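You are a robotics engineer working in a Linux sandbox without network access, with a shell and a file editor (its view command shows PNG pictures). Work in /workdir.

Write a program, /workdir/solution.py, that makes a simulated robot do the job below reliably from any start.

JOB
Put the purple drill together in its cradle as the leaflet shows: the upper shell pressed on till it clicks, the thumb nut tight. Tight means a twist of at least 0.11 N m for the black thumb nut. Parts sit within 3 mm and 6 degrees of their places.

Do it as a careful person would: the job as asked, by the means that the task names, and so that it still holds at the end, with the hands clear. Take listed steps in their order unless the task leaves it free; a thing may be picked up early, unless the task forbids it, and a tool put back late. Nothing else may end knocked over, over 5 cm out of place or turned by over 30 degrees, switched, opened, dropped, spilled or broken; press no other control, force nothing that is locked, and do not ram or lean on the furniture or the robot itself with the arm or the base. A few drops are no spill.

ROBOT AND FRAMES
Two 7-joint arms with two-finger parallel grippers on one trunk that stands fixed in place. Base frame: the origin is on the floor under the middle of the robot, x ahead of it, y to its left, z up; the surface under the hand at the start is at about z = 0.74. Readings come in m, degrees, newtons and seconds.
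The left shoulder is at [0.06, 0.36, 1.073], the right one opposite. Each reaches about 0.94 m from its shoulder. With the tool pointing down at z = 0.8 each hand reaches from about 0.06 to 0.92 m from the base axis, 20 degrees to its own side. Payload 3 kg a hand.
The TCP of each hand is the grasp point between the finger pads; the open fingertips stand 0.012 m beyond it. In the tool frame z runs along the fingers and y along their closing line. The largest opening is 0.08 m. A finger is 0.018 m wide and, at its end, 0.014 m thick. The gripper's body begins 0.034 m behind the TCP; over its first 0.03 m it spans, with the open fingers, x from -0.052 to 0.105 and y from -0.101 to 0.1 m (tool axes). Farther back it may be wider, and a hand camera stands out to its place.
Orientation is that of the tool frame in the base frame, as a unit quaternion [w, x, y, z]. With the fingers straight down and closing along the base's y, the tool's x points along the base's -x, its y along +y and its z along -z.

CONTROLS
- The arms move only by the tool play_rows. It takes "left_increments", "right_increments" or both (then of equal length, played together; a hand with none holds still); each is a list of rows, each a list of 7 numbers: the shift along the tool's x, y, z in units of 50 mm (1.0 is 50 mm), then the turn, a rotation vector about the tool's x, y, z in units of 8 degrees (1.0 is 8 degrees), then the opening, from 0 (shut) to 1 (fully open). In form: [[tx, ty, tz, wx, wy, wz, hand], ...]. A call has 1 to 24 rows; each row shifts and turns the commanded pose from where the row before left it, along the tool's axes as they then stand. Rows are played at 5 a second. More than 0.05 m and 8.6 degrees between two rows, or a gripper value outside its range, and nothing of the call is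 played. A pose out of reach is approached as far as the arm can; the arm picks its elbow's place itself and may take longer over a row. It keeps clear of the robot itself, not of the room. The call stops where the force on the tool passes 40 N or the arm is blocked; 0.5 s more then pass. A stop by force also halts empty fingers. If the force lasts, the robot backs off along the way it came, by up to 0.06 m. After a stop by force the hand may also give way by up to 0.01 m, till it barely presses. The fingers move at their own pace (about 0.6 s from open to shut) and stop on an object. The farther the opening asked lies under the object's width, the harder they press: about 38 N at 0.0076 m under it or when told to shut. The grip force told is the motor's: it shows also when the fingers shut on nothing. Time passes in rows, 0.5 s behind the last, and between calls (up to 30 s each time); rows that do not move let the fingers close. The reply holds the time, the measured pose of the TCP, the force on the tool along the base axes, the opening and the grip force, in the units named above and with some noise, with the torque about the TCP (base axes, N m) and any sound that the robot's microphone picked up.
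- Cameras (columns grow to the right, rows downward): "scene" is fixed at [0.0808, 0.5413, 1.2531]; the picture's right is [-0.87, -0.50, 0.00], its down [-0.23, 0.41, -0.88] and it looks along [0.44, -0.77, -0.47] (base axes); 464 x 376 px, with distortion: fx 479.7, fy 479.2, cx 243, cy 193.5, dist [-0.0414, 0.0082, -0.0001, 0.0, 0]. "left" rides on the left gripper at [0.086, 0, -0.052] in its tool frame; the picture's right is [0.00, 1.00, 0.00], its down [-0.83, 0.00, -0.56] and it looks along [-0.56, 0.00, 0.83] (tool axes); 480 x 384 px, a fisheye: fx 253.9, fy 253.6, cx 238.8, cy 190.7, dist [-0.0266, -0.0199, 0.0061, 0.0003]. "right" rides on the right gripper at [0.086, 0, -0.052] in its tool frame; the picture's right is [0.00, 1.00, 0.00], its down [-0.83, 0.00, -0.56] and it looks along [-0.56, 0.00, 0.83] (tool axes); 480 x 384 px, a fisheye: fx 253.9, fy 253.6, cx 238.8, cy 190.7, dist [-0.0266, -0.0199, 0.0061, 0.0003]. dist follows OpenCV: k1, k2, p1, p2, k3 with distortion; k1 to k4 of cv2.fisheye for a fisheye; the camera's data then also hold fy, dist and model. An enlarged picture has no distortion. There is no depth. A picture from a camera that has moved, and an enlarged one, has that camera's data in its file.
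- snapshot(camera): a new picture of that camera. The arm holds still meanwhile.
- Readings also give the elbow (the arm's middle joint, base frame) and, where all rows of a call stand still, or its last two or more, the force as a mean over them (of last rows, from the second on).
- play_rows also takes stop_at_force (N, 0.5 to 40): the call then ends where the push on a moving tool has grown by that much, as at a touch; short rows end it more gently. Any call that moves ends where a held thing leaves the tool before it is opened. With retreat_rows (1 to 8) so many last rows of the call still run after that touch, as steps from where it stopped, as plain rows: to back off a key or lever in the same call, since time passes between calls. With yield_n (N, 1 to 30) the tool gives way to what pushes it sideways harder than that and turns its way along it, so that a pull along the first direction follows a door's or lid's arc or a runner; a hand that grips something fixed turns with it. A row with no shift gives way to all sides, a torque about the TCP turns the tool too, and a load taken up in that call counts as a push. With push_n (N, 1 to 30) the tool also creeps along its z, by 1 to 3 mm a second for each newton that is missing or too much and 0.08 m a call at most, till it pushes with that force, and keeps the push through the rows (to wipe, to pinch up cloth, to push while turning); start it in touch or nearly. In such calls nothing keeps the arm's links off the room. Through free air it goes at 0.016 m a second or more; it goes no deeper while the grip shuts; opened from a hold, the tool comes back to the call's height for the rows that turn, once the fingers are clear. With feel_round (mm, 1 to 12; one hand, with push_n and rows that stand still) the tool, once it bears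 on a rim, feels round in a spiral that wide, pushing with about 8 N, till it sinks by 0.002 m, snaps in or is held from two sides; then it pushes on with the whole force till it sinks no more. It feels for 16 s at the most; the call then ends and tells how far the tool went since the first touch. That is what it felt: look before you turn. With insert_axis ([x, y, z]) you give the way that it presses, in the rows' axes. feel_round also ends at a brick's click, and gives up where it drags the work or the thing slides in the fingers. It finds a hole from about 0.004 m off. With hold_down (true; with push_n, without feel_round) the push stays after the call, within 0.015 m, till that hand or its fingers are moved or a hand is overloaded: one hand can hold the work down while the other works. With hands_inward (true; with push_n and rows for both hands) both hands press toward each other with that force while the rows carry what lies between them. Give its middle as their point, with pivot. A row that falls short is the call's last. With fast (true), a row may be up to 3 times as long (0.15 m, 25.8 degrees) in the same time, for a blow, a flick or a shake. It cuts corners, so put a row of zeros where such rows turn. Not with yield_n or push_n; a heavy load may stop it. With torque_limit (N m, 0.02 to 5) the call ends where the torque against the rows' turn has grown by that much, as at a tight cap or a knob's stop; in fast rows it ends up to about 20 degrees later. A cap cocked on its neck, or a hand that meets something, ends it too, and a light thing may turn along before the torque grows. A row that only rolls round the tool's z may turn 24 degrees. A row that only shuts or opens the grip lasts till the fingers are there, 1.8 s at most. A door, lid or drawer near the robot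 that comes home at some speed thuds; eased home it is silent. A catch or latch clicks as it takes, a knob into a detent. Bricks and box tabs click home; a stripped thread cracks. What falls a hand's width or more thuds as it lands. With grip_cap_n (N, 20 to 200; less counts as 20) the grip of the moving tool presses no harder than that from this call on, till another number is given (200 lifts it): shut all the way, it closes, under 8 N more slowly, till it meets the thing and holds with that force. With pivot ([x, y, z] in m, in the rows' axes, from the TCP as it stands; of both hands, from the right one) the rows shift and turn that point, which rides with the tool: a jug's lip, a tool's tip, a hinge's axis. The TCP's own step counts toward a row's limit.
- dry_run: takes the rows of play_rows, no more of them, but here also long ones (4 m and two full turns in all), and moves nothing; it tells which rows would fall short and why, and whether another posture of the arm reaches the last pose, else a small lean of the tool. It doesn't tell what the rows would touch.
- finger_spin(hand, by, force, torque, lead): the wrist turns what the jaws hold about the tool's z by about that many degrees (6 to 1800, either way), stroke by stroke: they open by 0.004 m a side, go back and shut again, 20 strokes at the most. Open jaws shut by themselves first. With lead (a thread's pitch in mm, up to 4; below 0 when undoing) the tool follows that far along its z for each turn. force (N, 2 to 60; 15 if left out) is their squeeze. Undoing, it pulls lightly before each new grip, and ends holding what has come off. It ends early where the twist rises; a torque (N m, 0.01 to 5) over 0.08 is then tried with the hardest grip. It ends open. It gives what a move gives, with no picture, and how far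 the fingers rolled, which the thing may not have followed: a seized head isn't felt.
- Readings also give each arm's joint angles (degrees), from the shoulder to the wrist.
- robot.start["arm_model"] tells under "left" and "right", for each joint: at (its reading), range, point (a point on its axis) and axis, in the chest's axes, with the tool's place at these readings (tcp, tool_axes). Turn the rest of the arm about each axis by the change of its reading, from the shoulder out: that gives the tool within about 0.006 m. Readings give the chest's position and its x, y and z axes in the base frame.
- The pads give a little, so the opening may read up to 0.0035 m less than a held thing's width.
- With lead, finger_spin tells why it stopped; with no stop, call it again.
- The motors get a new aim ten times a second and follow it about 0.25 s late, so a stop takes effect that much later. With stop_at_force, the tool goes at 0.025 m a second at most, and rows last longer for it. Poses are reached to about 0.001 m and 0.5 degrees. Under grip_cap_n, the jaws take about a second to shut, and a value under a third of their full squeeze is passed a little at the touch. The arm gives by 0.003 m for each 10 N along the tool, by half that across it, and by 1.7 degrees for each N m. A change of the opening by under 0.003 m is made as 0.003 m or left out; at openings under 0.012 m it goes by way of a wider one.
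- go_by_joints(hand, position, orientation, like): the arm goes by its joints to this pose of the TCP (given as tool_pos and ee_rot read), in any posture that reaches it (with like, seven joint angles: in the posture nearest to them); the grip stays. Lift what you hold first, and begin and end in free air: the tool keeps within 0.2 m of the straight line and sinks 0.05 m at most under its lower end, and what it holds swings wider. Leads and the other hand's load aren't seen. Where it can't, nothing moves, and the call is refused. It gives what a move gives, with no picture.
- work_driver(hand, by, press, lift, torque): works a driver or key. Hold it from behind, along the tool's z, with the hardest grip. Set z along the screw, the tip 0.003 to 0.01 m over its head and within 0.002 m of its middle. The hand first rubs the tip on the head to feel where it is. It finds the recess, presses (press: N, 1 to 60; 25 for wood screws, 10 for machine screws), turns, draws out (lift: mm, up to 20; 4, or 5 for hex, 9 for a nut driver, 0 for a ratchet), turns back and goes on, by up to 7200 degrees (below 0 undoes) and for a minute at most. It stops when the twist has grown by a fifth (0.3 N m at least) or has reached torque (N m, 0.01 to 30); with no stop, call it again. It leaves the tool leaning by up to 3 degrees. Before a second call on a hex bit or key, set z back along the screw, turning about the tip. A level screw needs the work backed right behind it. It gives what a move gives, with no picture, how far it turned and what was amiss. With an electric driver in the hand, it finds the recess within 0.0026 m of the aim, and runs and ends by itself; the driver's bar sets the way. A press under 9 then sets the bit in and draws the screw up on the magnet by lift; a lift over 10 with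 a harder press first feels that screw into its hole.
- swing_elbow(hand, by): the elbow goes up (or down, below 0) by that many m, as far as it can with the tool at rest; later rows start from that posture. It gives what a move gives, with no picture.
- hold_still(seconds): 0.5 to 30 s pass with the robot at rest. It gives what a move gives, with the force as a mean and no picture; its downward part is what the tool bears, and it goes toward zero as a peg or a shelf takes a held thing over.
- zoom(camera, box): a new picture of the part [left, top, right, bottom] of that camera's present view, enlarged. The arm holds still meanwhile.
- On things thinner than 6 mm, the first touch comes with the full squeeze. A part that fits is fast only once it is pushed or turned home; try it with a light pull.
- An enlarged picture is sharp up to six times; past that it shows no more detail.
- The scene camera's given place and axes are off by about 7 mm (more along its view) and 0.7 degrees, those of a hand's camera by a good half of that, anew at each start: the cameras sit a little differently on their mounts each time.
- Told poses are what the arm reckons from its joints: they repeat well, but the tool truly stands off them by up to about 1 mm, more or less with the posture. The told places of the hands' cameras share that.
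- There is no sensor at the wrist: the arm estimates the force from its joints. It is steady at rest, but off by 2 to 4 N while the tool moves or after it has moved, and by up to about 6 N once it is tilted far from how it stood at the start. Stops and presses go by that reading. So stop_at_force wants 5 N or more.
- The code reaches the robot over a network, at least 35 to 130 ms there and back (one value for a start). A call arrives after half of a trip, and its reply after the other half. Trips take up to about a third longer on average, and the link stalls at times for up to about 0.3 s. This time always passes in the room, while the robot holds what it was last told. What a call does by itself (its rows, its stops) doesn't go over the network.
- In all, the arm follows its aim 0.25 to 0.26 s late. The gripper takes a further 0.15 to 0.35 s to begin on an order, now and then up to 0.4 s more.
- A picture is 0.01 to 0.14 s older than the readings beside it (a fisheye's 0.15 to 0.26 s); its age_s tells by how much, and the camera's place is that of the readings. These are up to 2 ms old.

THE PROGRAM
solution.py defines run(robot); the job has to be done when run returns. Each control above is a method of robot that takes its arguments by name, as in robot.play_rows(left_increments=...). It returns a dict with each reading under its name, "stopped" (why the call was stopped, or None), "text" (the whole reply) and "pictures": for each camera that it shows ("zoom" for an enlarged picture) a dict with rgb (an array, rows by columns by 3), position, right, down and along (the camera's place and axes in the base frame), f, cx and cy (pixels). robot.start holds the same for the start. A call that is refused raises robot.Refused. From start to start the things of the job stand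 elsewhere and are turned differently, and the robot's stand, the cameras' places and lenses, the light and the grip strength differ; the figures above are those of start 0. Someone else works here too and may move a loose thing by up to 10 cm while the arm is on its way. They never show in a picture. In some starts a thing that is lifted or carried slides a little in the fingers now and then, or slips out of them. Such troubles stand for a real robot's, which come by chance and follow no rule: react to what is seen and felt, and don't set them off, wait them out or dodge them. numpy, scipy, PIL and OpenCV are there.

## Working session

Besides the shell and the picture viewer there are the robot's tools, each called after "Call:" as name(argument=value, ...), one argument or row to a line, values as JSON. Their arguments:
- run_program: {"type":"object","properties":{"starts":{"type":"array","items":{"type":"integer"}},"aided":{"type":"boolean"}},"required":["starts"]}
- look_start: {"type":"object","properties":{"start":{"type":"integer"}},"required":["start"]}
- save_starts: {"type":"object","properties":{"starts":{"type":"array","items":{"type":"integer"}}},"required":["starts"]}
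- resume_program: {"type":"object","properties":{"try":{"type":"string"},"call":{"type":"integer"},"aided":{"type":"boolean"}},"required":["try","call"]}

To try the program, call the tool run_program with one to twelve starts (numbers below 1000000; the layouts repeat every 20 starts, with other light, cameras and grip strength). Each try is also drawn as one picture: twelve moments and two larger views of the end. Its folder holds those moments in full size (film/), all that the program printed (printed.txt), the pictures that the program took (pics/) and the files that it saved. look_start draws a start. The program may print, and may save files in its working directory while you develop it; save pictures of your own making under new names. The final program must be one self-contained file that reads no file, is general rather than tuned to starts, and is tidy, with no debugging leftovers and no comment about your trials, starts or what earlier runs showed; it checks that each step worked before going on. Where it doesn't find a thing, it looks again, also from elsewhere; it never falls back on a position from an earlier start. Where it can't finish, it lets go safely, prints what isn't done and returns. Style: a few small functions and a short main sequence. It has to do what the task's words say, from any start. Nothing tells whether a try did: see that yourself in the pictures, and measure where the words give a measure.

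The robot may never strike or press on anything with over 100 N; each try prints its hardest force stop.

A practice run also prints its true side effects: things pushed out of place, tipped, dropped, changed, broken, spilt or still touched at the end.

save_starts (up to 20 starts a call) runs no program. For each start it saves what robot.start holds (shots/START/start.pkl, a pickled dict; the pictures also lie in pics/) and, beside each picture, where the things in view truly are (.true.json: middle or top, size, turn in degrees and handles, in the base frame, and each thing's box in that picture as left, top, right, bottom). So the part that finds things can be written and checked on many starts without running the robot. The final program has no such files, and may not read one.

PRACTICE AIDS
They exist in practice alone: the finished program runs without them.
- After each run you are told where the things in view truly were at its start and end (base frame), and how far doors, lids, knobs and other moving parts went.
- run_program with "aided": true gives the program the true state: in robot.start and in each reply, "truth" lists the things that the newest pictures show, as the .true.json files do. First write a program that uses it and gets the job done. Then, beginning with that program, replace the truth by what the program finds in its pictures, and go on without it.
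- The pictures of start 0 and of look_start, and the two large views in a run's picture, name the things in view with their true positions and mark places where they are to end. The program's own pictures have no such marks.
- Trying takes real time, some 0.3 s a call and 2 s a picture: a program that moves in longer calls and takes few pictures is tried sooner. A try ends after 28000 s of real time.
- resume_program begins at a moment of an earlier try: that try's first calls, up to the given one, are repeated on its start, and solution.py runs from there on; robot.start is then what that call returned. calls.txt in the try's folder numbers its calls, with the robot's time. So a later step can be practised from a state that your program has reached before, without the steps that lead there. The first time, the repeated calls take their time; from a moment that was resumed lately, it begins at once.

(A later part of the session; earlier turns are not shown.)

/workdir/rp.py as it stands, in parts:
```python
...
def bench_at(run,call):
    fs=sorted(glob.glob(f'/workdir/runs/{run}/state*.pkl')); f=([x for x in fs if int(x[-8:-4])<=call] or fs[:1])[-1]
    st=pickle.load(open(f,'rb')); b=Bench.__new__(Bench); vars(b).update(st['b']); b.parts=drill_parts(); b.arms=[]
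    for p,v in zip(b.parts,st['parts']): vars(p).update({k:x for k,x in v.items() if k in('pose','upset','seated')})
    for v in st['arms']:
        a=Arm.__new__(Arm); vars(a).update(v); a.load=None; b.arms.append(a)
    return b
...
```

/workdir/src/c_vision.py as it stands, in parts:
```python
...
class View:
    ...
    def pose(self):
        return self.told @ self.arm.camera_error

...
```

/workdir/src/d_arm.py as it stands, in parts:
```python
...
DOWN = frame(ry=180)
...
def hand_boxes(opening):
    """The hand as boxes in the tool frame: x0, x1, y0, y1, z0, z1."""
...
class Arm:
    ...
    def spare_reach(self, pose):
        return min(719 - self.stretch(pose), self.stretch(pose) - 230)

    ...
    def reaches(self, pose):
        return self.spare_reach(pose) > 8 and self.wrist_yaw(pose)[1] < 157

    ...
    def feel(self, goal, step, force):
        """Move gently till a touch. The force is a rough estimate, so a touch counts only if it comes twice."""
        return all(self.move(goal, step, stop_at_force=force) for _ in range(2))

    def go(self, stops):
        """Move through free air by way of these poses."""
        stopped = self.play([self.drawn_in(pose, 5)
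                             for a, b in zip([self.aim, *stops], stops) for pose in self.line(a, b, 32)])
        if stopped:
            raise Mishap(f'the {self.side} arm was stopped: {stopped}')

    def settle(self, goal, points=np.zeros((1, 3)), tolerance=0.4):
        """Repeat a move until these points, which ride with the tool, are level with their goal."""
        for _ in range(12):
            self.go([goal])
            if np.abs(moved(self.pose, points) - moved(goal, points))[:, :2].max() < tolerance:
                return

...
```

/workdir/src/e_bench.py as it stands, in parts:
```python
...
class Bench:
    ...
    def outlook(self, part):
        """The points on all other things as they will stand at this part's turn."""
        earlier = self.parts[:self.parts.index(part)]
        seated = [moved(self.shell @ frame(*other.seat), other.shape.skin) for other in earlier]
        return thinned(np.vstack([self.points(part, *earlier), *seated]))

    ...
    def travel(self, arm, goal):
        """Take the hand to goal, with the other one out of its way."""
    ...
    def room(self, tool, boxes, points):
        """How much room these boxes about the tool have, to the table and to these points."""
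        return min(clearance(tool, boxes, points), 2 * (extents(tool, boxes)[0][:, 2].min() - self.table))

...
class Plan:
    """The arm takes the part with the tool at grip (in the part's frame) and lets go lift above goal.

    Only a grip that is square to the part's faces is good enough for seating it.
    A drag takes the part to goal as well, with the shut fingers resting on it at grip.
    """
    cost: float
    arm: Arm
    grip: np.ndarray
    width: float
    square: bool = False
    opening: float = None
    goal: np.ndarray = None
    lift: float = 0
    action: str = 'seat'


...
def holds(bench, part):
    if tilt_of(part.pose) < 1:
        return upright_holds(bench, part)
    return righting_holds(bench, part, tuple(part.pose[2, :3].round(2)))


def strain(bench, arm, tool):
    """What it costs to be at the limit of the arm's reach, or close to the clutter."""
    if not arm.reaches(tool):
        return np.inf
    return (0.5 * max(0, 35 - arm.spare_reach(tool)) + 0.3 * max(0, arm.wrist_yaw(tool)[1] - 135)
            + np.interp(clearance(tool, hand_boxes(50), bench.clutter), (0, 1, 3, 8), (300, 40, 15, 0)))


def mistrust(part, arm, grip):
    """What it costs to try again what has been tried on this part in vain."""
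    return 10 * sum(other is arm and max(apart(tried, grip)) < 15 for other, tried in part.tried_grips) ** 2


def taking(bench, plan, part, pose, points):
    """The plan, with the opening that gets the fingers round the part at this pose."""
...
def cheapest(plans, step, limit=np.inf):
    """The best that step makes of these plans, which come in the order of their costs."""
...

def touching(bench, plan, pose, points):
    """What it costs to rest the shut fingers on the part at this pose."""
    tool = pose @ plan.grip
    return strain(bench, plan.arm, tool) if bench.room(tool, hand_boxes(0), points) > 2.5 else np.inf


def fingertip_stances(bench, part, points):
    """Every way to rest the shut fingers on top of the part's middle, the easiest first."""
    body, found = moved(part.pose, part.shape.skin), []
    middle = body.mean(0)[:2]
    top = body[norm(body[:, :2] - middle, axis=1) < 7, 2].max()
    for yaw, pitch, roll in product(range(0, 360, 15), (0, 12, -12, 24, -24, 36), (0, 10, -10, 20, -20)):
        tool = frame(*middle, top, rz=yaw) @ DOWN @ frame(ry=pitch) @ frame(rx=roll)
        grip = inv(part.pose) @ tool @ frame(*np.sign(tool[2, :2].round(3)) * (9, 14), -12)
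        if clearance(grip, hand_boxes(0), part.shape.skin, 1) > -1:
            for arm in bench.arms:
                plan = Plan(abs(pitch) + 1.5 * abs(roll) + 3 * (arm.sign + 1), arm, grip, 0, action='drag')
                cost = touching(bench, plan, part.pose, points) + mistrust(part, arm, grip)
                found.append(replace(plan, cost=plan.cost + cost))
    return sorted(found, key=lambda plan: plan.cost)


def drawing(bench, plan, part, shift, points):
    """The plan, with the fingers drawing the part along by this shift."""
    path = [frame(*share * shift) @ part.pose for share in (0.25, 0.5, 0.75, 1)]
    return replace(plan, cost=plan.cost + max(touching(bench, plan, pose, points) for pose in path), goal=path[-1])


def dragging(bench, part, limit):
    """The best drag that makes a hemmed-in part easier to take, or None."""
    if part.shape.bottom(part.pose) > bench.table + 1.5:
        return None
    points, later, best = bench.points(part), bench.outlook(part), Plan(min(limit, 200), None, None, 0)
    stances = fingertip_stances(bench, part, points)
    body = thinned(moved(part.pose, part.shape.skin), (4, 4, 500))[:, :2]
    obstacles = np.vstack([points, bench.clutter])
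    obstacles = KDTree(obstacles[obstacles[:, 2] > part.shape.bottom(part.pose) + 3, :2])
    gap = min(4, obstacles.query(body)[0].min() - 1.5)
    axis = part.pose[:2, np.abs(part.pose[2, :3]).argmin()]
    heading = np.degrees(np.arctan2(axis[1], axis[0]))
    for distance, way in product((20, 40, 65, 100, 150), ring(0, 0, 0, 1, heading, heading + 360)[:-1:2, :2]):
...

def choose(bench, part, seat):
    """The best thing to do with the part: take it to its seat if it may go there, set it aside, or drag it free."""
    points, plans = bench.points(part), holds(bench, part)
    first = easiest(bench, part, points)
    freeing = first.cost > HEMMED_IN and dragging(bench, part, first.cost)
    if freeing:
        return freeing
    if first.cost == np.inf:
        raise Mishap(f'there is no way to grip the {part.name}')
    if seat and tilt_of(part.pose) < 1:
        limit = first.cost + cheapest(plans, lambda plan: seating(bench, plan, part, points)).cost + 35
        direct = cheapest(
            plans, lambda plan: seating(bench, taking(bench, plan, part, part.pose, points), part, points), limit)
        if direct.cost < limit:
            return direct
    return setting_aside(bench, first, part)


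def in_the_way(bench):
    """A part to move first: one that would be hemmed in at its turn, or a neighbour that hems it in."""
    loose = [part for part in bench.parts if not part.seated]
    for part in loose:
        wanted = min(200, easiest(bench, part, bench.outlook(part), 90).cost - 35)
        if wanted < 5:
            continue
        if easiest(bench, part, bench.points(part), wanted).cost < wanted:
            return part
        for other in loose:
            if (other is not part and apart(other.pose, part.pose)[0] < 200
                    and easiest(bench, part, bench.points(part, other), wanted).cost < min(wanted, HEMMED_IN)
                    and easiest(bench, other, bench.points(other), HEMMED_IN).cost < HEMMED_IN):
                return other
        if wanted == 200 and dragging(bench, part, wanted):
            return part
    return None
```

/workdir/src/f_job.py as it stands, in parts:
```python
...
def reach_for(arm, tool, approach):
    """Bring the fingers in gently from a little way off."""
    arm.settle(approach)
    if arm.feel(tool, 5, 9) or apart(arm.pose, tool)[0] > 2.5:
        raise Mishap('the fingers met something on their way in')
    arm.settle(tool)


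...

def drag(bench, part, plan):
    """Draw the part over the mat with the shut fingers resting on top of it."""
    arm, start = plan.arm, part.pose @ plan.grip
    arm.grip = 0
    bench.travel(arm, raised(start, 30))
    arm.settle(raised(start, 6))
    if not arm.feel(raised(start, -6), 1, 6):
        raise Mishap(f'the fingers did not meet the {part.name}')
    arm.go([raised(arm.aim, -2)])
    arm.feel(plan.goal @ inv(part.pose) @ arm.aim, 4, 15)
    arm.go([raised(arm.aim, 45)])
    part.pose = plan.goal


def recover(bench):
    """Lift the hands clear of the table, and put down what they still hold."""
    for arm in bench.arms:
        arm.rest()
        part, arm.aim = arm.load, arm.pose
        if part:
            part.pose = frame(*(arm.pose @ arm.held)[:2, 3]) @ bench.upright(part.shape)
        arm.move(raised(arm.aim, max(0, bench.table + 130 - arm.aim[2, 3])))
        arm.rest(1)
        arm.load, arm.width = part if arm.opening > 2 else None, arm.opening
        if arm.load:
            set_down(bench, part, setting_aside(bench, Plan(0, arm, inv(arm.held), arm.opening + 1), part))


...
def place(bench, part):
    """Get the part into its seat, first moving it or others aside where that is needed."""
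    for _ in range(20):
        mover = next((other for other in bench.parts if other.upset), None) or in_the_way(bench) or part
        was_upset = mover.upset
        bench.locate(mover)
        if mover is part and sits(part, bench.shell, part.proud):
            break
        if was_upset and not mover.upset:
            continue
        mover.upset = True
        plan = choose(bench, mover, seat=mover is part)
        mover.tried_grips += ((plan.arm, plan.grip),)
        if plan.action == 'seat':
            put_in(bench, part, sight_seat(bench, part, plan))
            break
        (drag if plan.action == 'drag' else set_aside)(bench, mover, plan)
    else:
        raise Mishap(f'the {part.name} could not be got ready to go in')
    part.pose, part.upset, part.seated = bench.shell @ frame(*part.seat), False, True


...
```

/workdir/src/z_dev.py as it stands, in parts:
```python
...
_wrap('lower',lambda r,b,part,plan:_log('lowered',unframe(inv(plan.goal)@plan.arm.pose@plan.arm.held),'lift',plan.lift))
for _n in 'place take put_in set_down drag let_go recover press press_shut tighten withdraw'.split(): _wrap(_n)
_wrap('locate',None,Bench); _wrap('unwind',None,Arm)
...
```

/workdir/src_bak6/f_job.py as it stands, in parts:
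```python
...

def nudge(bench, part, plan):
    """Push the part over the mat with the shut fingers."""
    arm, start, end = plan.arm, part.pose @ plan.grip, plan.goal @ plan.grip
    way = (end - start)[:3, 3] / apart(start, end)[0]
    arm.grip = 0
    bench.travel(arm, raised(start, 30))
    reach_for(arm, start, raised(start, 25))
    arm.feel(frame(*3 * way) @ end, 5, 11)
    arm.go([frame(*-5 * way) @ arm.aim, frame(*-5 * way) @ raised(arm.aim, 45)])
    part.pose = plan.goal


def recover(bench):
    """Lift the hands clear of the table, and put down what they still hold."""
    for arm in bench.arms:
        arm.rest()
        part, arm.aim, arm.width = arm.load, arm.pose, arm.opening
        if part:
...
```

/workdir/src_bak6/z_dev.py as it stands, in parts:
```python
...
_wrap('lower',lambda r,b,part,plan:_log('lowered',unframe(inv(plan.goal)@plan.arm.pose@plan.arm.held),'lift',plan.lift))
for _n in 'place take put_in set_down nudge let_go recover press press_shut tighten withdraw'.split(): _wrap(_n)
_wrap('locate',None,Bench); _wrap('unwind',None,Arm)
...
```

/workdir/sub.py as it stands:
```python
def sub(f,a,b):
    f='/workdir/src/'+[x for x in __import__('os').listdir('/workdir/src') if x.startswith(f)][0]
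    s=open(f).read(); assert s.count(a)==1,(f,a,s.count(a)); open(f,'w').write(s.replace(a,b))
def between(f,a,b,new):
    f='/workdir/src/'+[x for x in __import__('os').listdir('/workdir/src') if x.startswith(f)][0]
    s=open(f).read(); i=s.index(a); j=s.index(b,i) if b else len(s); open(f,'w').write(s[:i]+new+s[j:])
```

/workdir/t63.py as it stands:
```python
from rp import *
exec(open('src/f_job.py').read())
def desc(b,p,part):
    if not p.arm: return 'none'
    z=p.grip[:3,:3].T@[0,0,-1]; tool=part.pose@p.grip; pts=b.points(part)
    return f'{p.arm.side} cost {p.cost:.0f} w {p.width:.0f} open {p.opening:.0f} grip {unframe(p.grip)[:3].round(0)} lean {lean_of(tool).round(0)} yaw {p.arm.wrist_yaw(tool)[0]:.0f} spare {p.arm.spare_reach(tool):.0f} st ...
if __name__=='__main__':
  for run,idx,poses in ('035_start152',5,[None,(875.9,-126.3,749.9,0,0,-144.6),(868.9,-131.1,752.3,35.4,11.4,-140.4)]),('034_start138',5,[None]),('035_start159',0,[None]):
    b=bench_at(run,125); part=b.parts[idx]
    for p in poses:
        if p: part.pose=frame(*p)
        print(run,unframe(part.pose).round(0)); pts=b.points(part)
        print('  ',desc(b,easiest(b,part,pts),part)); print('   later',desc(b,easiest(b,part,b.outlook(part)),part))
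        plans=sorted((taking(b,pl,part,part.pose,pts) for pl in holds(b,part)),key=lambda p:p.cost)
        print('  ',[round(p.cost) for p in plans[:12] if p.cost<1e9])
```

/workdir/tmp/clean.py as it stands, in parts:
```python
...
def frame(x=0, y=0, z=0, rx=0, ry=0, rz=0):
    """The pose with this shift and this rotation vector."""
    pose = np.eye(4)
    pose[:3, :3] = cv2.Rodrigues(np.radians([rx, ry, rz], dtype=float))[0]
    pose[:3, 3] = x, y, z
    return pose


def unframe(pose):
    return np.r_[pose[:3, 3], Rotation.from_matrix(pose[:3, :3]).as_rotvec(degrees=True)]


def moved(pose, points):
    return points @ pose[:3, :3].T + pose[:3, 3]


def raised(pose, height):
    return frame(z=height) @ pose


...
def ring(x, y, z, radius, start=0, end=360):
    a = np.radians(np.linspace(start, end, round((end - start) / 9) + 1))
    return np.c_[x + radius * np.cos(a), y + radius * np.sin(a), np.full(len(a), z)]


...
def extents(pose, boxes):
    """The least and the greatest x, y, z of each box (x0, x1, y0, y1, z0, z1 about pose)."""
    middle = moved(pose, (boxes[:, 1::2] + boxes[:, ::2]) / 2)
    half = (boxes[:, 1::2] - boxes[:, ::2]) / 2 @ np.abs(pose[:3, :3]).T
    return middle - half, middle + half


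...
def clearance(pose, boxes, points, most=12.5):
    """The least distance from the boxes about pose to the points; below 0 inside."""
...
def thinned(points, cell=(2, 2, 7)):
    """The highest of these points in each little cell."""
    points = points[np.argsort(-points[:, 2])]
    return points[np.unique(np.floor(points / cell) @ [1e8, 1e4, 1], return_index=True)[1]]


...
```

```bash
cd /workdir && python - <<'E'
from sub import *
between('e',"def touching(","def choose(",'''def touching(bench, plan, pose, points):
    """What it costs to set the shut fingers to the part at this pose."""
    tool = pose @ plan.grip
    if not plan.arm.reaches(tool) or bench.room(tool, hand_boxes(0), points) < 2:
        return np.inf
    return strain(bench, plan.arm, tool)


def on_top(part, turn, way):
    """The shut fingers, turned thus, resting on the part's middle, and what it costs to drag it this way."""
    body = moved(part.pose, part.shape.skin)
    middle, bottom = body.mean(0), body[:, 2].min()
    top = body[norm((body - middle)[:, :2], axis=1) < 7, 2].max()
    tool = frame(*middle[:2], top) @ turn @ frame(*np.sign(turn[2, :2].round(3)) * (9, 14), -12)
    tips_over = ((body - middle) @ way)[body[:, 2] < bottom + 4].max() < 0.7 * (top - bottom)
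    return tool, 100 * tips_over if clearance(tool, hand_boxes(0), body, 1) > -1 else np.inf


def behind(part, turn, way):
    """The shut fingers, turned thus, low down behind the part, and what it costs to push it this way."""
    body, boxes = moved(part.pose, part.shape.skin), hand_boxes(0)
    middle = body.mean(0)
    tool = frame(*middle + way * (((body - middle) @ way).min() - 25)) @ turn @ frame(z=-12)
    tool = raised(tool, body[:, 2].min() + 3 - extents(tool, boxes[:6])[0][:, 2].min())
    for _ in range(4):
        tool = frame(*way * (clearance(tool, boxes[:6], body) - 3)) @ tool
    gap = clearance(tool, boxes, body)
    head_on = (gap - clearance(frame(*2 * way) @ tool, boxes[:6], body)) / 2
    return tool, 10 + 100 * (1 - head_on) if 2 < gap < 4 and head_on > 0.6 else np.inf


def fingertip_stances(bench, part, way, points):
    """Every way to set the shut fingers to the part so as to move it in this level direction, the easiest first."""
    heading, found = np.degrees(np.arctan2(way[1], way[0])), []
    for yaw, pitch, roll in product(range(0, 360, 30), (0, 12, -12, 24, -24, 36), (0, 10, -10, 20, -20)):
        turn = frame(rz=heading + yaw) @ DOWN @ frame(ry=pitch) @ frame(rx=roll)
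        arms = [arm for arm in bench.arms if arm.spare_reach(frame(*part.pose[:3, 3]) @ turn) > -40]
        for action, stance in (('drag', on_top), ('push', behind)) if arms else ():
            tool, risk = stance(part, turn, way)
            for arm in arms if risk < np.inf else ():
                plan = Plan(risk + abs(pitch) + 1.5 * abs(roll) + 3 * (arm.sign + 1), arm, inv(part.pose) @ tool, 0)
                cost = touching(bench, plan, part.pose, points) + mistrust(part, arm, plan.grip)
                found.append(replace(plan, cost=plan.cost + cost, action=action))
    return sorted(found, key=lambda plan: plan.cost)


def moving_along(bench, plan, part, shift, points):
    """The plan, with the fingers moving the part by this shift."""
    path = [frame(*share * shift) @ part.pose for share in (0.25, 0.5, 0.75, 1)]
    return replace(plan, cost=plan.cost + max(touching(bench, plan, pose, points) for pose in path), goal=path[-1])


def nudging(bench, part, limit):
    """The best push or drag that makes a hemmed-in part easier to take, or None."""
    if part.shape.bottom(part.pose) > bench.table + 1.5:
        return None
    points, later, best = bench.points(part), bench.outlook(part), Plan(min(limit, 200), None, None, 0)
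    body = thinned(moved(part.pose, part.shape.skin), (4, 4, 500))[:, :2]
    obstacles = np.vstack([points, bench.clutter])
    obstacles = KDTree(obstacles[obstacles[:, 2] > part.shape.bottom(part.pose) + 3, :2])
    gap = min(4, obstacles.query(body)[0].min() - 1.5)
    axis = part.pose[:2, np.abs(part.pose[2, :3]).argmin()]
    heading = np.degrees(np.arctan2(axis[1], axis[0]))
    stances = cache(lambda *way: fingertip_stances(bench, part, np.array(way), points))
    for distance, way in product((25, 45, 70, 100, 150), ring(0, 0, 0, 1, heading, heading + 360)[:-1:2]):
        goal, spare = frame(*distance * way) @ part.pose, best.cost - 0.15 * distance
        gaps = [obstacles.query(body + gone * way[:2])[0].min() for gone in range(5, distance + 6, 5)]
        if min(gaps) < gap or goal[0, 3] < 400:
            continue
        after = cheapest(holds(bench, part)[::3], lambda plan: taking(bench, plan, part, goal, later), min(spare, 70))
        if after.cost < spare:
            move = cheapest(stances(*way), lambda plan: moving_along(bench, plan, part, distance * way, points),
                            2 * (spare - after.cost))
            move = replace(move, cost=0.5 * move.cost + 0.15 * distance + after.cost)
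            best = min(best, move, key=lambda plan: plan.cost)
    return best if best.arm else None


''')
sub('e',"and dragging(bench, part, first.cost)","and nudging(bench, part, first.cost)")
sub('e',"and dragging(bench, part, wanted)","and nudging(bench, part, wanted)")
sub('e',"set it aside, or drag it free","set it aside, or nudge it free")
sub('e',"    A drag takes the part to goal as well, with the shut fingers resting on it at grip.","    A push or a drag takes the part to goal as well, with the shut fingers behind it or on top of it at grip.")
between('f',"def drag(","def recover(",'''def nudge(bench, part, plan):
    """Move the part over the mat with the shut fingers, which push it from behind or drag it by its top."""
    arm, start = plan.arm, part.pose @ plan.grip
    arm.grip = 0
    bench.travel(arm, raised(start, 35))
    if plan.action == 'push':
        reach_for(arm, start, raised(start, 25))
    else:
        arm.settle(raised(start, 6))
        arm.feel(raised(start, -6), 1, 6)
        arm.go([raised(arm.aim, -2)])
    arm.feel(plan.goal @ inv(part.pose) @ arm.aim, 4, 15)
    arm.go([raised(arm.aim, 45)])
    part.pose = plan.goal


''')
sub('f',"(drag if plan.action == 'drag' else set_aside)(bench, mover, plan)","(set_aside if plan.action == 'set down' else nudge)(bench, mover, plan)")
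sub('z',"set_down drag let_go","set_down nudge let_go")
E
sed -i "s/' drag ' in s/' drag ' in s or ' push ' in s/" sm
cat > t64.py <<'E'
from t63 import *
def ndesc(b,p,part):
    if not p: return 'none'
    tool=part.pose@p.grip; sh=(p.goal-part.pose)[:2,3]
    return f'{p.action} {p.arm.side} cost {p.cost:.0f} shift {sh.round(0)} tip {(moved(tool,np.array([0,0,12.]))-part.pose[:3,3]).round(0)} zaxis {tool[:3,2].round(2)} yaxis {tool[:3,1].round(2)} spare {p.arm.spare_reach(tool):.0f}'
if __name__=='__main__':
  for run,idx,poses in ('035_start152',5,[None,(875.9,-126.3,749.9,0,0,-144.6),(868.9,-131.1,752.3,35.4,11.4,-140.4)]),('034_start138',5,[None]),('035_start159',0,[None]):
    b=bench_at(run,125); part=b.parts[idx]
    for p in poses:
        if p: part.pose=frame(*p)
        t=time.time(); r=nudging(b,part,np.inf); print(run,unframe(part.pose).round(0),ndesc(b,r,part),f'{time.time()-t:.0f}s',flush=True)
E
OMP_NUM_THREADS=1 python t64.py
```

```text
035_start152 [ 869. -131.  750.    0.    0. -143.] drag right cost 95 shift [-66. -22.] tip [13. -5. 16.] zaxis [ 0.4   0.19 -0.9 ] yaxis [-0.69  0.7  -0.16] spare 25 4s
035_start152 [ 876. -126.  750.   -0.   -0. -145.] drag right cost 102 shift [-57. -41.] tip [11. -9. 16.] zaxis [ 0.43  0.09 -0.9 ] yaxis [ 0.51 -0.84  0.16] spare 20 8s
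035_start152 [ 869. -131.  752.   35.   11. -140.] drag right cost 82 shift [-36. -26.] tip [12. -8. 18.] zaxis [ 0.43  0.09 -0.9 ] yaxis [-0.52  0.84 -0.16] spare 29 7s
034_start138 [808.  11. 749.  -0.   0. 107.] drag right cost 110 shift [  -2. -150.] tip [ 7.  3. 14.] zaxis [ 0.41 -0.01 -0.91] yaxis [-0.01 -1.    0.  ] spare 22 7s
035_start159 [866. -51. 762.  -0.   0.  86.] drag right cost 75 shift [ -5. -70.] tip [  7. -13.  27.] zaxis [ 0.59 -0.04 -0.81] yaxis [-0.07 -1.    0.  ] spare 29 3s
```

```bash
cd /workdir && wc -l src/*.py && cat src/e_bench.py
```

```text
  214 src/a_geometry.py
  162 src/b_models.py
  353 src/c_vision.py
  179 src/d_arm.py
  550 src/e_bench.py
  302 src/f_job.py
  132 src/z_dev.py
 1892 total

# ---------------------------------------------------------------- the bench

class Bench:
    """The two arms and all that is known about the things on the table."""

    def __init__(self, robot):
        self.robot = robot
        self.arms = [Arm(robot, 'right'), Arm(robot, 'left')]
        self.parts = drill_parts()
        self.table = 740.0
        self.shell = self.stand = None
        self.clutter = np.zeros((0, 3))

    def things(self, but=(), shell=True):
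        known = [(LOWER_SHELL, self.shell if shell else None), (STAND, self.stand)]
        known += [(part.shape, part.pose) for part in self.parts if part not in but]
        return [(shape, pose) for shape, pose in known if pose is not None]

    def solids(self, *but, shell=True):
        return [solid for shape, pose in self.things(but, shell) for solid in shape.at(pose)]

    def points(self, *but):
        points = np.vstack([np.zeros((0, 3)), *(moved(pose, shape.skin) for shape, pose in self.things(but))])
        return thinned(points[points[:, 2] > self.table + 2])

    def outlook(self, part):
        """The points on all other things as they will stand at this part's turn."""
        earlier = self.parts[:self.parts.index(part)]
        seated = [moved(self.shell @ frame(*other.seat), other.shape.skin) for other in earlier]
        return thinned(np.vstack([self.points(part, *earlier), *seated]))

    def upright(self, shape):
        return frame(z=self.table - shape.bottom(np.eye(4)))

    def stands(self, part, pose):
        """Whether the part would stand upright on the table at this pose."""
        return tilt_of(pose) < 1 and part.shape.bottom(pose) < self.table + 3.5

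    def borne(self, part, pose):
        """Whether the table or some other thing would bear the part at this pose."""
        gap = part.shape.bottom(pose) - self.table
        return gap > -2.5 and (gap < 3.5 or KDTree(self.points(part)).query(moved(pose, part.shape.skin))[0].min() < 6)

    def vacant(self, part, pose):
        """Whether the other parts leave room for this one at this pose."""
        points = moved(pose, part.shape.skin)
        inside = [solid.contains(points) for solid in self.solids(part, shell=False) if solid.colour != 'wood']
        return np.any(inside, axis=0).mean() < 0.3

    def nearer_arm(self, place):
        return min(self.arms, key=lambda arm: norm(place[:2] - arm.shoulder[:2]) + 100 * arm.sign)

    def park(self, arm):
        home = tool_pose((400, 450 * arm.sign, self.table + 330), -90 * arm.sign)
        if apart(arm.pose, home)[0] > 20:
            self.glide(arm, home)
            if not arm.raise_elbow():
                arm.unwind()

    def travel(self, arm, goal):
        """Take the hand to goal, with the other one out of its way."""
        self.park(next(other for other in self.arms if other is not arm))
        self.glide(arm, goal)
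        if not arm.raise_elbow():
            self.park(arm)
            self.glide(arm, goal)
            arm.raise_elbow()

    def glide(self, arm, goal):
        """Go up, across and down, no higher than the things on the way make it necessary."""
        boxes = hand_boxes(max(arm.opening, arm.grip))
        if arm.load:
            corners = moved(arm.held, arm.load.shape.corners)
            boxes = np.vstack([boxes, np.c_[corners.min(0), corners.max(0)].ravel()])
        points = np.vstack([self.points(arm.load), self.clutter])
        routes = []
        for rise, back in product((0, 15, 30, 50, 80, 120), (0, 100)):
            top = max(arm.aim[2, 3], goal[2, 3]) + rise
            first, last = (arm.drawn_in(raised(pose, top - pose[2, 3]), 5) for pose in (arm.aim, goal))
            way = arm.line(first, last, 10)
            stops = [first, frame(x=-back) @ way[len(way) // 2], last]
            way = [first, *arm.line(*stops[:2], 15), *arm.line(*stops[1:], 15)]
            high = points[points[:, 2] > top - 150]
            routes.append((min(self.room(pose, boxes, high) for pose in way), stops))
            if routes[-1][0] > 12:
                break
        first, middle, last = max(routes, key=lambda route: route[0])[1]
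        for leg in [first], [middle, last], [goal]:
            if max(apart(arm.aim, leg[-1])) > 1:
                arm.go(leg)

    def room(self, tool, boxes, points):
        """How much room these boxes about the tool have, to the table and to these points."""
        return min(clearance(tool, boxes, points), 2 * (extents(tool, boxes)[0][:, 2].min() - self.table))

    def look_at(self, arm, points, yaw, slant, distance):
        """A view of these points, with the hand turned inward by yaw and the camera at a slant to the vertical."""
        turn = tool_pose((0, 0, 0), -arm.sign * yaw) @ frame(ry=22 - slant)
        back, middle = -(turn @ frame(ry=-22))[:3, 2], (points.min(0) + points.max(0)) / 2
        for farther in range(0, 200, 20):
            tool = arm.drawn_in(frame(*middle + (distance + farther) * back) @ turn @ frame(*-arm.mount[:3, 3]), 35)
            if clearance(tool, hand_boxes(80), self.clutter) > 12:
                break
        self.travel(arm, tool)
        return arm.look(points)

    def look_down(self, arm, place, reach=200, height=400):
        """A view of the table around this place, taken from straight above."""
        out = place[:2] - arm.shoulder[:2]
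        yaw = min(180, 195 - arm.sign * np.degrees(np.arctan2(out[1], out[0])))
        return self.look_at(arm, box(-reach, reach, -reach, reach, 0, 0) + [*place[:2], self.table], yaw, 0, height)

    def survey(self, shift=(0, 0)):
        """Views that cover the part of the table which the arms reach."""
        right, left = self.arms
        tiles = [(left, 470, 330), (left, 770, 330), (right, 470, -230), (right, 470, -510),
                 (right, 770, -510), (right, 770, -230), (right, 770, 50), (right, 470, 50)]
        return [self.look_down(arm, np.add((x, y), shift)) for arm, x, y in tiles]

    def charts(self, views):
        return [Chart(view, self.table) for view in views]

    def calibrate(self, arm):
        """See the empty shell from all round, to learn its place and the camera's place on the hand."""
        points = moved(self.shell, LOWER_SHELL.points[LOWER_SHELL.points[:, 2] < 1])
        points = np.vstack([points, moved(self.shell, np.array([*STUD, 30]))])
        views = [self.look_at(arm, points, yaw, slant, 205)
                 for yaw, slant in ((180, -3), (170, 30), (100, 5), (80, 40), (0, 15), (-10, 45), (-55, 25))]
        pose, merit = calibrated(arm, views, self.shell)
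        if merit < 0.5:
            raise Mishap(f'the {arm.side} camera did not make out the lower shell')
        arm.shell = self.shell = pose
        self.table = pose[2, 3] - SHELL_HEIGHT

    def explore(self):
        """Find the cradle, the parts and whatever else stands about."""
        for arm in self.arms:
            arm.raise_elbow()
        for shift in (0, 0), (-60, 90), (40, -90):
            views = self.survey(shift)
            matches = search(LOWER_SHELL, [self.upright(LOWER_SHELL)], self.charts(views), [],
                             slack=(6, 6, 8, 0.3, 0.3, 5))
            if matches:
                break
        else:
            raise Mishap('the cradle was not found')
        self.shell = raised(matches[0][1], self.table + SHELL_HEIGHT - matches[0][1][2, 3])
        self.clutter = clutter(self.charts(views), self.solids(), self.table, self.shell[0, 3] + 120)
        right, left = self.arms
        self.calibrate(left)
        self.calibrate(right)
        left.agree_with(right)
        charts = self.charts(views)
        for part in sorted(self.parts, key=lambda part: -part.shape.length):
            part.pose = self.spot(part, charts)
        for part in self.parts:
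            if part.pose is None:
                self.find(part)
        self.clutter = clutter(charts, self.solids(), self.table, self.shell[0, 3] + 120)

    def spot(self, part, charts, guesses=()):
        """Where these charts show the part standing upright on the table (the slider in its stand), or None."""
        shape, stand = part.shape, self.stand
        if shape is SLIDER:
            shape, self.stand = SLIDER_IN_STAND, None
        matches = search(shape, [self.upright(shape)], charts, self.solids(part), guesses)
        self.stand = matches[0][1] if matches and shape is SLIDER_IN_STAND else stand
        return matches[0][1] if matches else None

    def sweeps(self, part):
        """Views of the place where the part was, then of the whole table."""
        if part.pose is not None:
            yield [self.look_down(self.nearer_arm(part.pose[:3, 3]), part.pose[:3, 3])]
        for shift in (-50, 80), (30, -70):
            yield self.survey(shift)

    def find(self, part):
        """Search for the part, however it may lie, on the table or on the drill."""
        rests = [raised(rest, self.table) for rest in part.rests()]
        guesses = [] if part.pose is None else [(0.35, part.pose)]
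        for charts in map(self.charts, self.sweeps(part)):
            if part.shape is SLIDER:
                self.spot(part, charts)
            matches = search(part.shape, at_any_height(rests), charts, self.solids(part), slack=ANY_HEIGHT, least=0.12)
            places = []
            for _, pose in sorted(matches + guesses, key=lambda match: -match[0]):
                if all(norm(pose[:2, 3] - place[:2]) > 25 for place in places):
                    places.append(pose[:3, 3])
            if any(self.identify(part, place, rests) for place in places[:4]):
                return
            guesses = []
        raise Mishap(f'the {part.name} was not found')

    def identify(self, part, place, rests):
        """See this place from three sides. If the part is there, note how it lies."""
        arm, reach = self.nearer_arm(place), part.shape.length / 2 + 30
        around = box(-reach, reach, -reach, reach, 0, 0) + place
        views = [self.look_down(arm, place, reach + 10, 250)]
        views += [self.look_at(arm, around, yaw, 28, 215) for yaw in (110, 0)]
        guesses = [] if part.pose is None else [part.pose]
        poses = recognise(part.shape, rests, self.charts(views), self.solids(part), guesses)
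        pose = next((pose for pose in poses if self.borne(part, pose) and self.vacant(part, pose)), None)
        if pose is None:
            return False
        pose = min((pose @ same for same in part.likenesses()), key=tilt_of)
        up = np.eye(3)[np.abs(pose[2, :3]).argmax()] * np.sign(pose[2, :3])
        if pose[2, :3] @ up > np.cos(np.radians(5)):
            pose = pose @ frame(0, 0, 0, *np.degrees(np.cross(up, pose[2, :3])))
            gap = part.shape.bottom(pose) - self.table
            pose = raised(pose, -gap if gap < 1.2 else 0)
        part.pose, part.upset = pose, not self.stands(part, pose)
        return True

    def locate(self, part):
        """Measure the part from close above, and search for it if it is no longer as it was."""
        was = part.pose
        if not part.upset:
            view = self.look_down(self.nearer_arm(was[:3, 3]), was[:3, 3], part.shape.length / 2 + 35, 240)
            pose = self.spot(part, self.charts([view]), [was, was @ frame(rz=180)])
            if pose is not None and apart(was, pose)[0] < 15:
                part.pose = pose
                return
        self.find(part)


def calibrated(arm, views, pose):
    """Correct the camera's place on the hand by its views of the lower shell. Returns the shell's pose and merit."""
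    shifts = sorted(product(range(-18, 19, 2), range(-18, 19, 2), range(-24, 25, 4)), key=norm)
    seemed = [best_fit(LOWER_SHELL, [frame(*view.pose[:3, :3] @ shift) @ pose for shift in shifts], view,
                       (8, 8, 8, 0.5, 0.5, 1.5), step=2.5)[0] for view in views]

    def misfit(v):
        gaps = [(view.told @ frame(*v[6:]) @ inv(view.pose) @ seen - pose @ frame(*v[:6]))[:3, 3]
                for view, seen in zip(views, seemed)]
        return np.r_[np.ravel(gaps), v / [9, 9, 3, 0.01, 0.01, 0.01, 4, 4, 8, 0.4, 0.4, 0.4]]

    best = least_squares(misfit, np.zeros(12), loss='soft_l1').x
    arm.camera_error = frame(*best[6:])
    return fit(LOWER_SHELL, pose @ frame(*best[:6]), views, (3, 3, 3, 0.3, 0.3, 1), width=2, calibrate=True)


# ---------------------------------------------------------------- choosing a grip

RELEASE = 6
HEMMED_IN = 70
RELEASE_LEANS = np.array([DOWN @ frame(ry=pitch) @ frame(rx=roll)
                          for pitch in range(-24, 73, 3) for roll in range(-30, 31, 6)])


@dataclass
class Plan:
    """The arm takes the part with the tool at grip (in the part's frame) and lets go lift above goal.

    Only a grip that is square to the part's faces is good enough for seating it.
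    A push or a drag takes the part to goal as well, with the shut fingers behind it or on top of it at grip.
    """
    cost: float
    arm: Arm
    grip: np.ndarray
    width: float
    square: bool = False
    opening: float = None
    goal: np.ndarray = None
    lift: float = 0
    action: str = 'seat'


@cache
def upright_holds(bench, part):
    """Every way in which an arm could hold the upright part, the plainest first."""
    found = []
    for grip in part.grips:
        pitches, rolls, slides = range(-30, 31, 6), range(-24, 25, 6), np.unique(grip.slide * np.linspace(-1, 1, 5))
        for flip, pitch, roll, depth, slide in product((0, 180), pitches, rolls, grip.depths, slides):
            skew = 0 if grip.round else np.radians(abs(roll))
            if depth - grip.width / 2 * np.tan(skew) < 3:
                continue
            pivot = 0 if grip.round else depth / 2
            tool = (frame(*grip.point, rz=grip.yaw + flip) @ DOWN @ frame(z=pivot, rx=roll)
                    @ frame(x=slide, z=-pivot, ry=pitch) @ frame(z=depth - 12))
            cost = (grip.cost + 0.7 * abs(pitch) + 1.2 * abs(roll) + 60 * skew + 2 * abs(slide)
                    + min(6, 3 * (grip.depths[0] - depth)))
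            width = grip.width * np.cos(skew) + depth * np.sin(skew)
            found += [Plan(cost + 3 * (arm.sign + 1), arm, tool, width, skew == 0) for arm in bench.arms]
    return sorted(found, key=lambda plan: plan.cost)


def pinch(shape, tool):
    """The tool centred on what lies between its pads, and the width of that; None if the pads would not hold it."""
    points = moved(inv(tool), shape.skin)
    points = points[(np.abs(points[:, 0]) < 10) & (np.abs(points[:, 2]) < 13)]
    core = points[(np.abs(points[:, 0]) < 7) & (points[:, 2] < 10)]
    if len(core) < 10 or not np.ptp(points[:, 1]) - 0.4 < np.ptp(core[:, 1]) < 70:
        return None
    low, high = core[:, 1].min(), core[:, 1].max()
    pads = core[core[:, 1] < low + 0.7], core[core[:, 1] > high - 0.7]
    if min(map(len, pads)) < 6 or norm((pads[0].mean(0) - pads[1].mean(0))[::2]) > 3:
        return None
    return tool @ frame(y=(low + high) / 2), high - low


def righting(part, grip, width):
    """The most nearly upright way to put the part down from this grip: the cost, the pose over height 0, the fall."""
    downs = inv(RELEASE_LEANS)[:, :3, 2] * -1
    hand = np.vstack([box(*limits) for limits in hand_boxes(width + RELEASE)])
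    lowest = (moved(inv(grip), part.shape.corners) @ downs.T).max(0)
    lifts = np.maximum(0, (hand @ downs.T).max(0) + 2.5 - lowest)
    ups = np.array([(inv(grip) @ same)[:3, 2] for same in part.likenesses()])
    tilts = np.degrees(np.arccos(np.clip((ups @ -downs.T).max(0), -1, 1)))
    costs = tilts + 1.5 * lifts + 4 * np.maximum(0, lifts - 8) + 4 * (1 - downs[:, 2])
    best = costs.argmin()
    return costs[best], raised(RELEASE_LEANS[best], lowest[best]) @ inv(grip), lifts[best]


def closing_lines(up):
    """The directions of a part along which the fingers might close, when this direction of it points up."""
    level, found = [axis for axis in np.eye(3) if abs(axis @ up) < 0.7], []
    rolled = [moved(frame(0, 0, 0, *axis * roll), np.cross(axis, up)) for axis in level for roll in (0, -22, 22)]
    for way in level + rolled:
        if abs(way @ up) < 0.45 and all(abs(way @ other) < 0.99 * norm(way) for other in found):
            found.append(way / norm(way))
    return [side * way for way in found for side in (1, -1)]


@cache
def righting_holds(bench, part, up):
    """Every way to hold the part when this direction of it points up; first those that set it most nearly upright."""
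    up, found = np.array(up) / norm(up), []
    for way in closing_lines(up):
        square, across = np.eye(4), np.cross(up, way) / norm(np.cross(up, way))
        square[:3, :3] = np.array([across, way, np.cross(across, way)]).T
        points = moved(inv(square), part.shape.corners)
        low, high = points.min(0), points.max(0)
        for x, tip, pitch in product(np.linspace(low[0] + 6, high[0] - 6, 5), np.linspace(low[2] + 7, high[2] - 1, 5),
                                     range(-24, 49, 6)):
            tool = square @ frame(x, 0, tip - 9 * np.sin(np.radians(abs(pitch))), ry=pitch) @ frame(z=-12)
            held = pinch(part.shape, tool)
            if held:
                cost = righting(part, *held)[0] + 0.15 * abs(pitch) + (norm(held[0][:3, 3]) / 8) ** 2
                found += [Plan(cost + 3 * (arm.sign + 1), arm, *held) for arm in bench.arms]
    found.sort(key=lambda plan: plan.cost)
    return [replace(plan, cost=0.6 * (plan.cost - found[0].cost)) for plan in found]


def holds(bench, part):
    if tilt_of(part.pose) < 1:
        return upright_holds(bench, part)
    return righting_holds(bench, part, tuple(part.pose[2, :3].round(2)))


def strain(bench, arm, tool):
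    """What it costs to be at the limit of the arm's reach, or close to the clutter."""
    if not arm.reaches(tool):
        return np.inf
    return (0.5 * max(0, 35 - arm.spare_reach(tool)) + 0.3 * max(0, arm.wrist_yaw(tool)[1] - 135)
            + np.interp(clearance(tool, hand_boxes(50), bench.clutter), (0, 1, 3, 8), (300, 40, 15, 0)))


def mistrust(part, arm, grip):
    """What it costs to try again what has been tried on this part in vain."""
    return 10 * sum(other is arm and max(apart(tried, grip)) < 15 for other, tried in part.tried_grips) ** 2


def taking(bench, plan, part, pose, points):
    """The plan, with the opening that gets the fingers round the part at this pose."""
    tool = pose @ plan.grip
    if (not plan.arm.reaches(tool) or bench.room(tool, hand_boxes(plan.width + 3), points) < 0.3
            or clearance(plan.grip, hand_boxes(plan.width + 2), part.shape.skin, 1) < 0.2):
        return replace(plan, cost=np.inf)
    spare, side = max((min(side, bench.room(tool, hand_boxes(plan.width + 2 * side), points)), side)
                      for side in (6, 4, 2.5, 1.5))
    cost = (strain(bench, plan.arm, tool) + 3 * max(0, 4 - spare) ** 2 + apart(plan.arm.pose, tool)[1] / 40
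            + mistrust(part, plan.arm, plan.grip))
    return replace(plan, cost=plan.cost + cost, opening=plan.width + 2 * side)


def leaving(bench, plan, goal, drop, points):
    """The plan, with the least height over goal at which the fingers can let go."""
    cost = strain(bench, plan.arm, goal @ plan.grip)
    for lift in range(drop + 1) if cost < np.inf else ():
        if bench.room(raised(goal, lift) @ plan.grip, hand_boxes(plan.width + RELEASE), points) > 1.2:
            return replace(plan, cost=plan.cost + cost + 1.5 * lift, goal=goal, lift=lift)
    return replace(plan, cost=np.inf)


def cheapest(plans, step, limit=np.inf):
    """The best that step makes of these plans, which come in the order of their costs."""
    best = Plan(np.inf, None, None, 0)
    for plan in plans:
        if plan.cost >= min(best.cost, limit):
            break
        best = min(best, step(plan), key=lambda plan: plan.cost)
    return best


def easiest(bench, part, points, limit=np.inf):
    """The easiest way to take the part from among these points."""
    return cheapest(holds(bench, part), lambda plan: taking(bench, plan, part, part.pose, points), limit)


def seating(bench, plan, part, points):
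    if plan.cost == np.inf or not plan.square:
        return replace(plan, cost=np.inf)
    seats = [plan.arm.shell @ frame(*part.seat, rz=turn) for turn in part.turns]
    seats = sorted(seats, key=lambda seat: plan.arm.wrist_yaw(seat @ plan.grip)[1])[:6]
    return min((leaving(bench, plan, seat, part.drop, points) for seat in seats), key=lambda plan: plan.cost)


def free_places(bench, part, points):
    """Bare places on the mat where the part could be set down, the handiest first."""
    places = np.mgrid[440:700:20, -460:460:20].reshape(2, -1).T
    space = KDTree(np.vstack([points, bench.clutter])[:, :2]).query(places)[0] - part.shape.length / 2
    cost = (norm(places - bench.shell[:2, 3], axis=1) + 0.5 * norm(places - part.pose[:2, 3], axis=1)
            + 20 * np.maximum(0, 45 - space))
    return places[np.argsort(cost)[:64:8]]


def setting_aside(bench, plan, part):
    """The plan, ending at a free place, with the part as nearly upright as can be and easy to seat from there."""
    now, later = bench.points(part), bench.outlook(part)
    second = cheapest(upright_holds(bench, part), lambda plan: seating(bench, plan, part, later))
    rest, fall = bench.upright(part.shape), 0
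    if bench.room(rest @ plan.grip, hand_boxes(plan.width + RELEASE), np.zeros((0, 3))) < 1 or tilt_of(plan.grip) < 135:
        _, rest, fall = righting(part, plan.grip, plan.width)
        rest = frame(*-rest[:2, 3], bench.table + fall) @ rest

    def cost(goal):
        again = taking(bench, second, part, goal, later).cost if tilt_of(goal) < 1 and second.arm else 0
        return (min(1000, leaving(bench, replace(plan, cost=0), goal, 3, now).cost) + min(200, again)
                + 0.003 * norm(lean_of(goal @ plan.grip)) * plan.arm.wrist_yaw(goal @ plan.grip)[1])

    goals = [frame(*place, rz=yaw) @ rest for place in free_places(bench, part, np.vstack([now, later]))
             for yaw in range(0, 360, 30)]
    return replace(plan, goal=min(goals, key=cost), action='set down')


def touching(bench, plan, pose, points):
    """What it costs to set the shut fingers to the part at this pose."""
    tool = pose @ plan.grip
    if not plan.arm.reaches(tool) or bench.room(tool, hand_boxes(0), points) < 2:
        return np.inf
    return strain(bench, plan.arm, tool)


def on_top(part, turn, way):
    """The shut fingers, turned thus, resting on the part's middle, and what it costs to drag it this way."""
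    body = moved(part.pose, part.shape.skin)
    middle, bottom = body.mean(0), body[:, 2].min()
    top = body[norm((body - middle)[:, :2], axis=1) < 7, 2].max()
    tool = frame(*middle[:2], top) @ turn @ frame(*np.sign(turn[2, :2].round(3)) * (9, 14), -12)
    tips_over = ((body - middle) @ way)[body[:, 2] < bottom + 4].max() < 0.7 * (top - bottom)
    return tool, 100 * tips_over if clearance(tool, hand_boxes(0), body, 1) > -1 else np.inf


def behind(part, turn, way):
    """The shut fingers, turned thus, low down behind the part, and what it costs to push it this way."""
    body, boxes = moved(part.pose, part.shape.skin), hand_boxes(0)
    middle = body.mean(0)
    tool = frame(*middle + way * (((body - middle) @ way).min() - 25)) @ turn @ frame(z=-12)
    tool = raised(tool, body[:, 2].min() + 3 - extents(tool, boxes[:6])[0][:, 2].min())
    for _ in range(4):
        tool = frame(*way * (clearance(tool, boxes[:6], body) - 3)) @ tool
    gap = clearance(tool, boxes, body)
    head_on = (gap - clearance(frame(*2 * way) @ tool, boxes[:6], body)) / 2
    return tool, 10 + 100 * (1 - head_on) if 2 < gap < 4 and head_on > 0.6 else np.inf


def fingertip_stances(bench, part, way, points):
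    """Every way to set the shut fingers to the part so as to move it in this level direction, the easiest first."""
    heading, found = np.degrees(np.arctan2(way[1], way[0])), []
    for yaw, pitch, roll in product(range(0, 360, 30), (0, 12, -12, 24, -24, 36), (0, 10, -10, 20, -20)):
        turn = frame(rz=heading + yaw) @ DOWN @ frame(ry=pitch) @ frame(rx=roll)
        arms = [arm for arm in bench.arms if arm.spare_reach(frame(*part.pose[:3, 3]) @ turn) > -40]
        for action, stance in (('drag', on_top), ('push', behind)) if arms else ():
            tool, risk = stance(part, turn, way)
            for arm in arms if risk < np.inf else ():
                plan = Plan(risk + abs(pitch) + 1.5 * abs(roll) + 3 * (arm.sign + 1), arm, inv(part.pose) @ tool, 0)
                cost = touching(bench, plan, part.pose, points) + mistrust(part, arm, plan.grip)
                found.append(replace(plan, cost=plan.cost + cost, action=action))
    return sorted(found, key=lambda plan: plan.cost)


def moving_along(bench, plan, part, shift, points):
    """The plan, with the fingers moving the part by this shift."""
    path = [frame(*share * shift) @ part.pose for share in (0.25, 0.5, 0.75, 1)]
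    return replace(plan, cost=plan.cost + max(touching(bench, plan, pose, points) for pose in path), goal=path[-1])


def nudging(bench, part, limit):
    """The best push or drag that makes a hemmed-in part easier to take, or None."""
    if part.shape.bottom(part.pose) > bench.table + 1.5:
        return None
    points, later, best = bench.points(part), bench.outlook(part), Plan(min(limit, 200), None, None, 0)
    body = thinned(moved(part.pose, part.shape.skin), (4, 4, 500))[:, :2]
    obstacles = np.vstack([points, bench.clutter])
    obstacles = KDTree(obstacles[obstacles[:, 2] > part.shape.bottom(part.pose) + 3, :2])
    gap = min(4, obstacles.query(body)[0].min() - 1.5)
    axis = part.pose[:2, np.abs(part.pose[2, :3]).argmin()]
    heading = np.degrees(np.arctan2(axis[1], axis[0]))
    stances = cache(lambda *way: fingertip_stances(bench, part, np.array(way), points))
    for distance, way in product((25, 45, 70, 100, 150), ring(0, 0, 0, 1, heading, heading + 360)[:-1:2]):
        goal, spare = frame(*distance * way) @ part.pose, best.cost - 0.15 * distance
        gaps = [obstacles.query(body + gone * way[:2])[0].min() for gone in range(5, distance + 6, 5)]
        if min(gaps) < gap or goal[0, 3] < 400:
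            continue
        after = cheapest(holds(bench, part)[::3], lambda plan: taking(bench, plan, part, goal, later), min(spare, 70))
        if after.cost < spare:
            move = cheapest(stances(*way), lambda plan: moving_along(bench, plan, part, distance * way, points),
                            2 * (spare - after.cost))
            move = replace(move, cost=0.5 * move.cost + 0.15 * distance + after.cost)
            best = min(best, move, key=lambda plan: plan.cost)
    return best if best.arm else None


def choose(bench, part, seat):
    """The best thing to do with the part: take it to its seat if it may go there, set it aside, or nudge it free."""
    points, plans = bench.points(part), holds(bench, part)
    first = easiest(bench, part, points)
    freeing = first.cost > HEMMED_IN and nudging(bench, part, first.cost)
    if freeing:
        return freeing
    if first.cost == np.inf:
        raise Mishap(f'there is no way to grip the {part.name}')
    if seat and tilt_of(part.pose) < 1:
        limit = first.cost + cheapest(plans, lambda plan: seating(bench, plan, part, points)).cost + 35
        direct = cheapest(
            plans, lambda plan: seating(bench, taking(bench, plan, part, part.pose, points), part, points), limit)
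        if direct.cost < limit:
            return direct
    return setting_aside(bench, first, part)


def in_the_way(bench):
    """A part to move first: one that would be hemmed in at its turn, or a neighbour that hems it in."""
    loose = [part for part in bench.parts if not part.seated]
    for part in loose:
        wanted = min(200, easiest(bench, part, bench.outlook(part), 90).cost - 35)
        if wanted < 5:
            continue
        if easiest(bench, part, bench.points(part), wanted).cost < wanted:
            return part
        for other in loose:
            if (other is not part and apart(other.pose, part.pose)[0] < 200
                    and easiest(bench, part, bench.points(part, other), wanted).cost < min(wanted, HEMMED_IN)
                    and easiest(bench, other, bench.points(other), HEMMED_IN).cost < HEMMED_IN):
                return other
        if wanted == 200 and nudging(bench, part, wanted):
            return part
    return None
```

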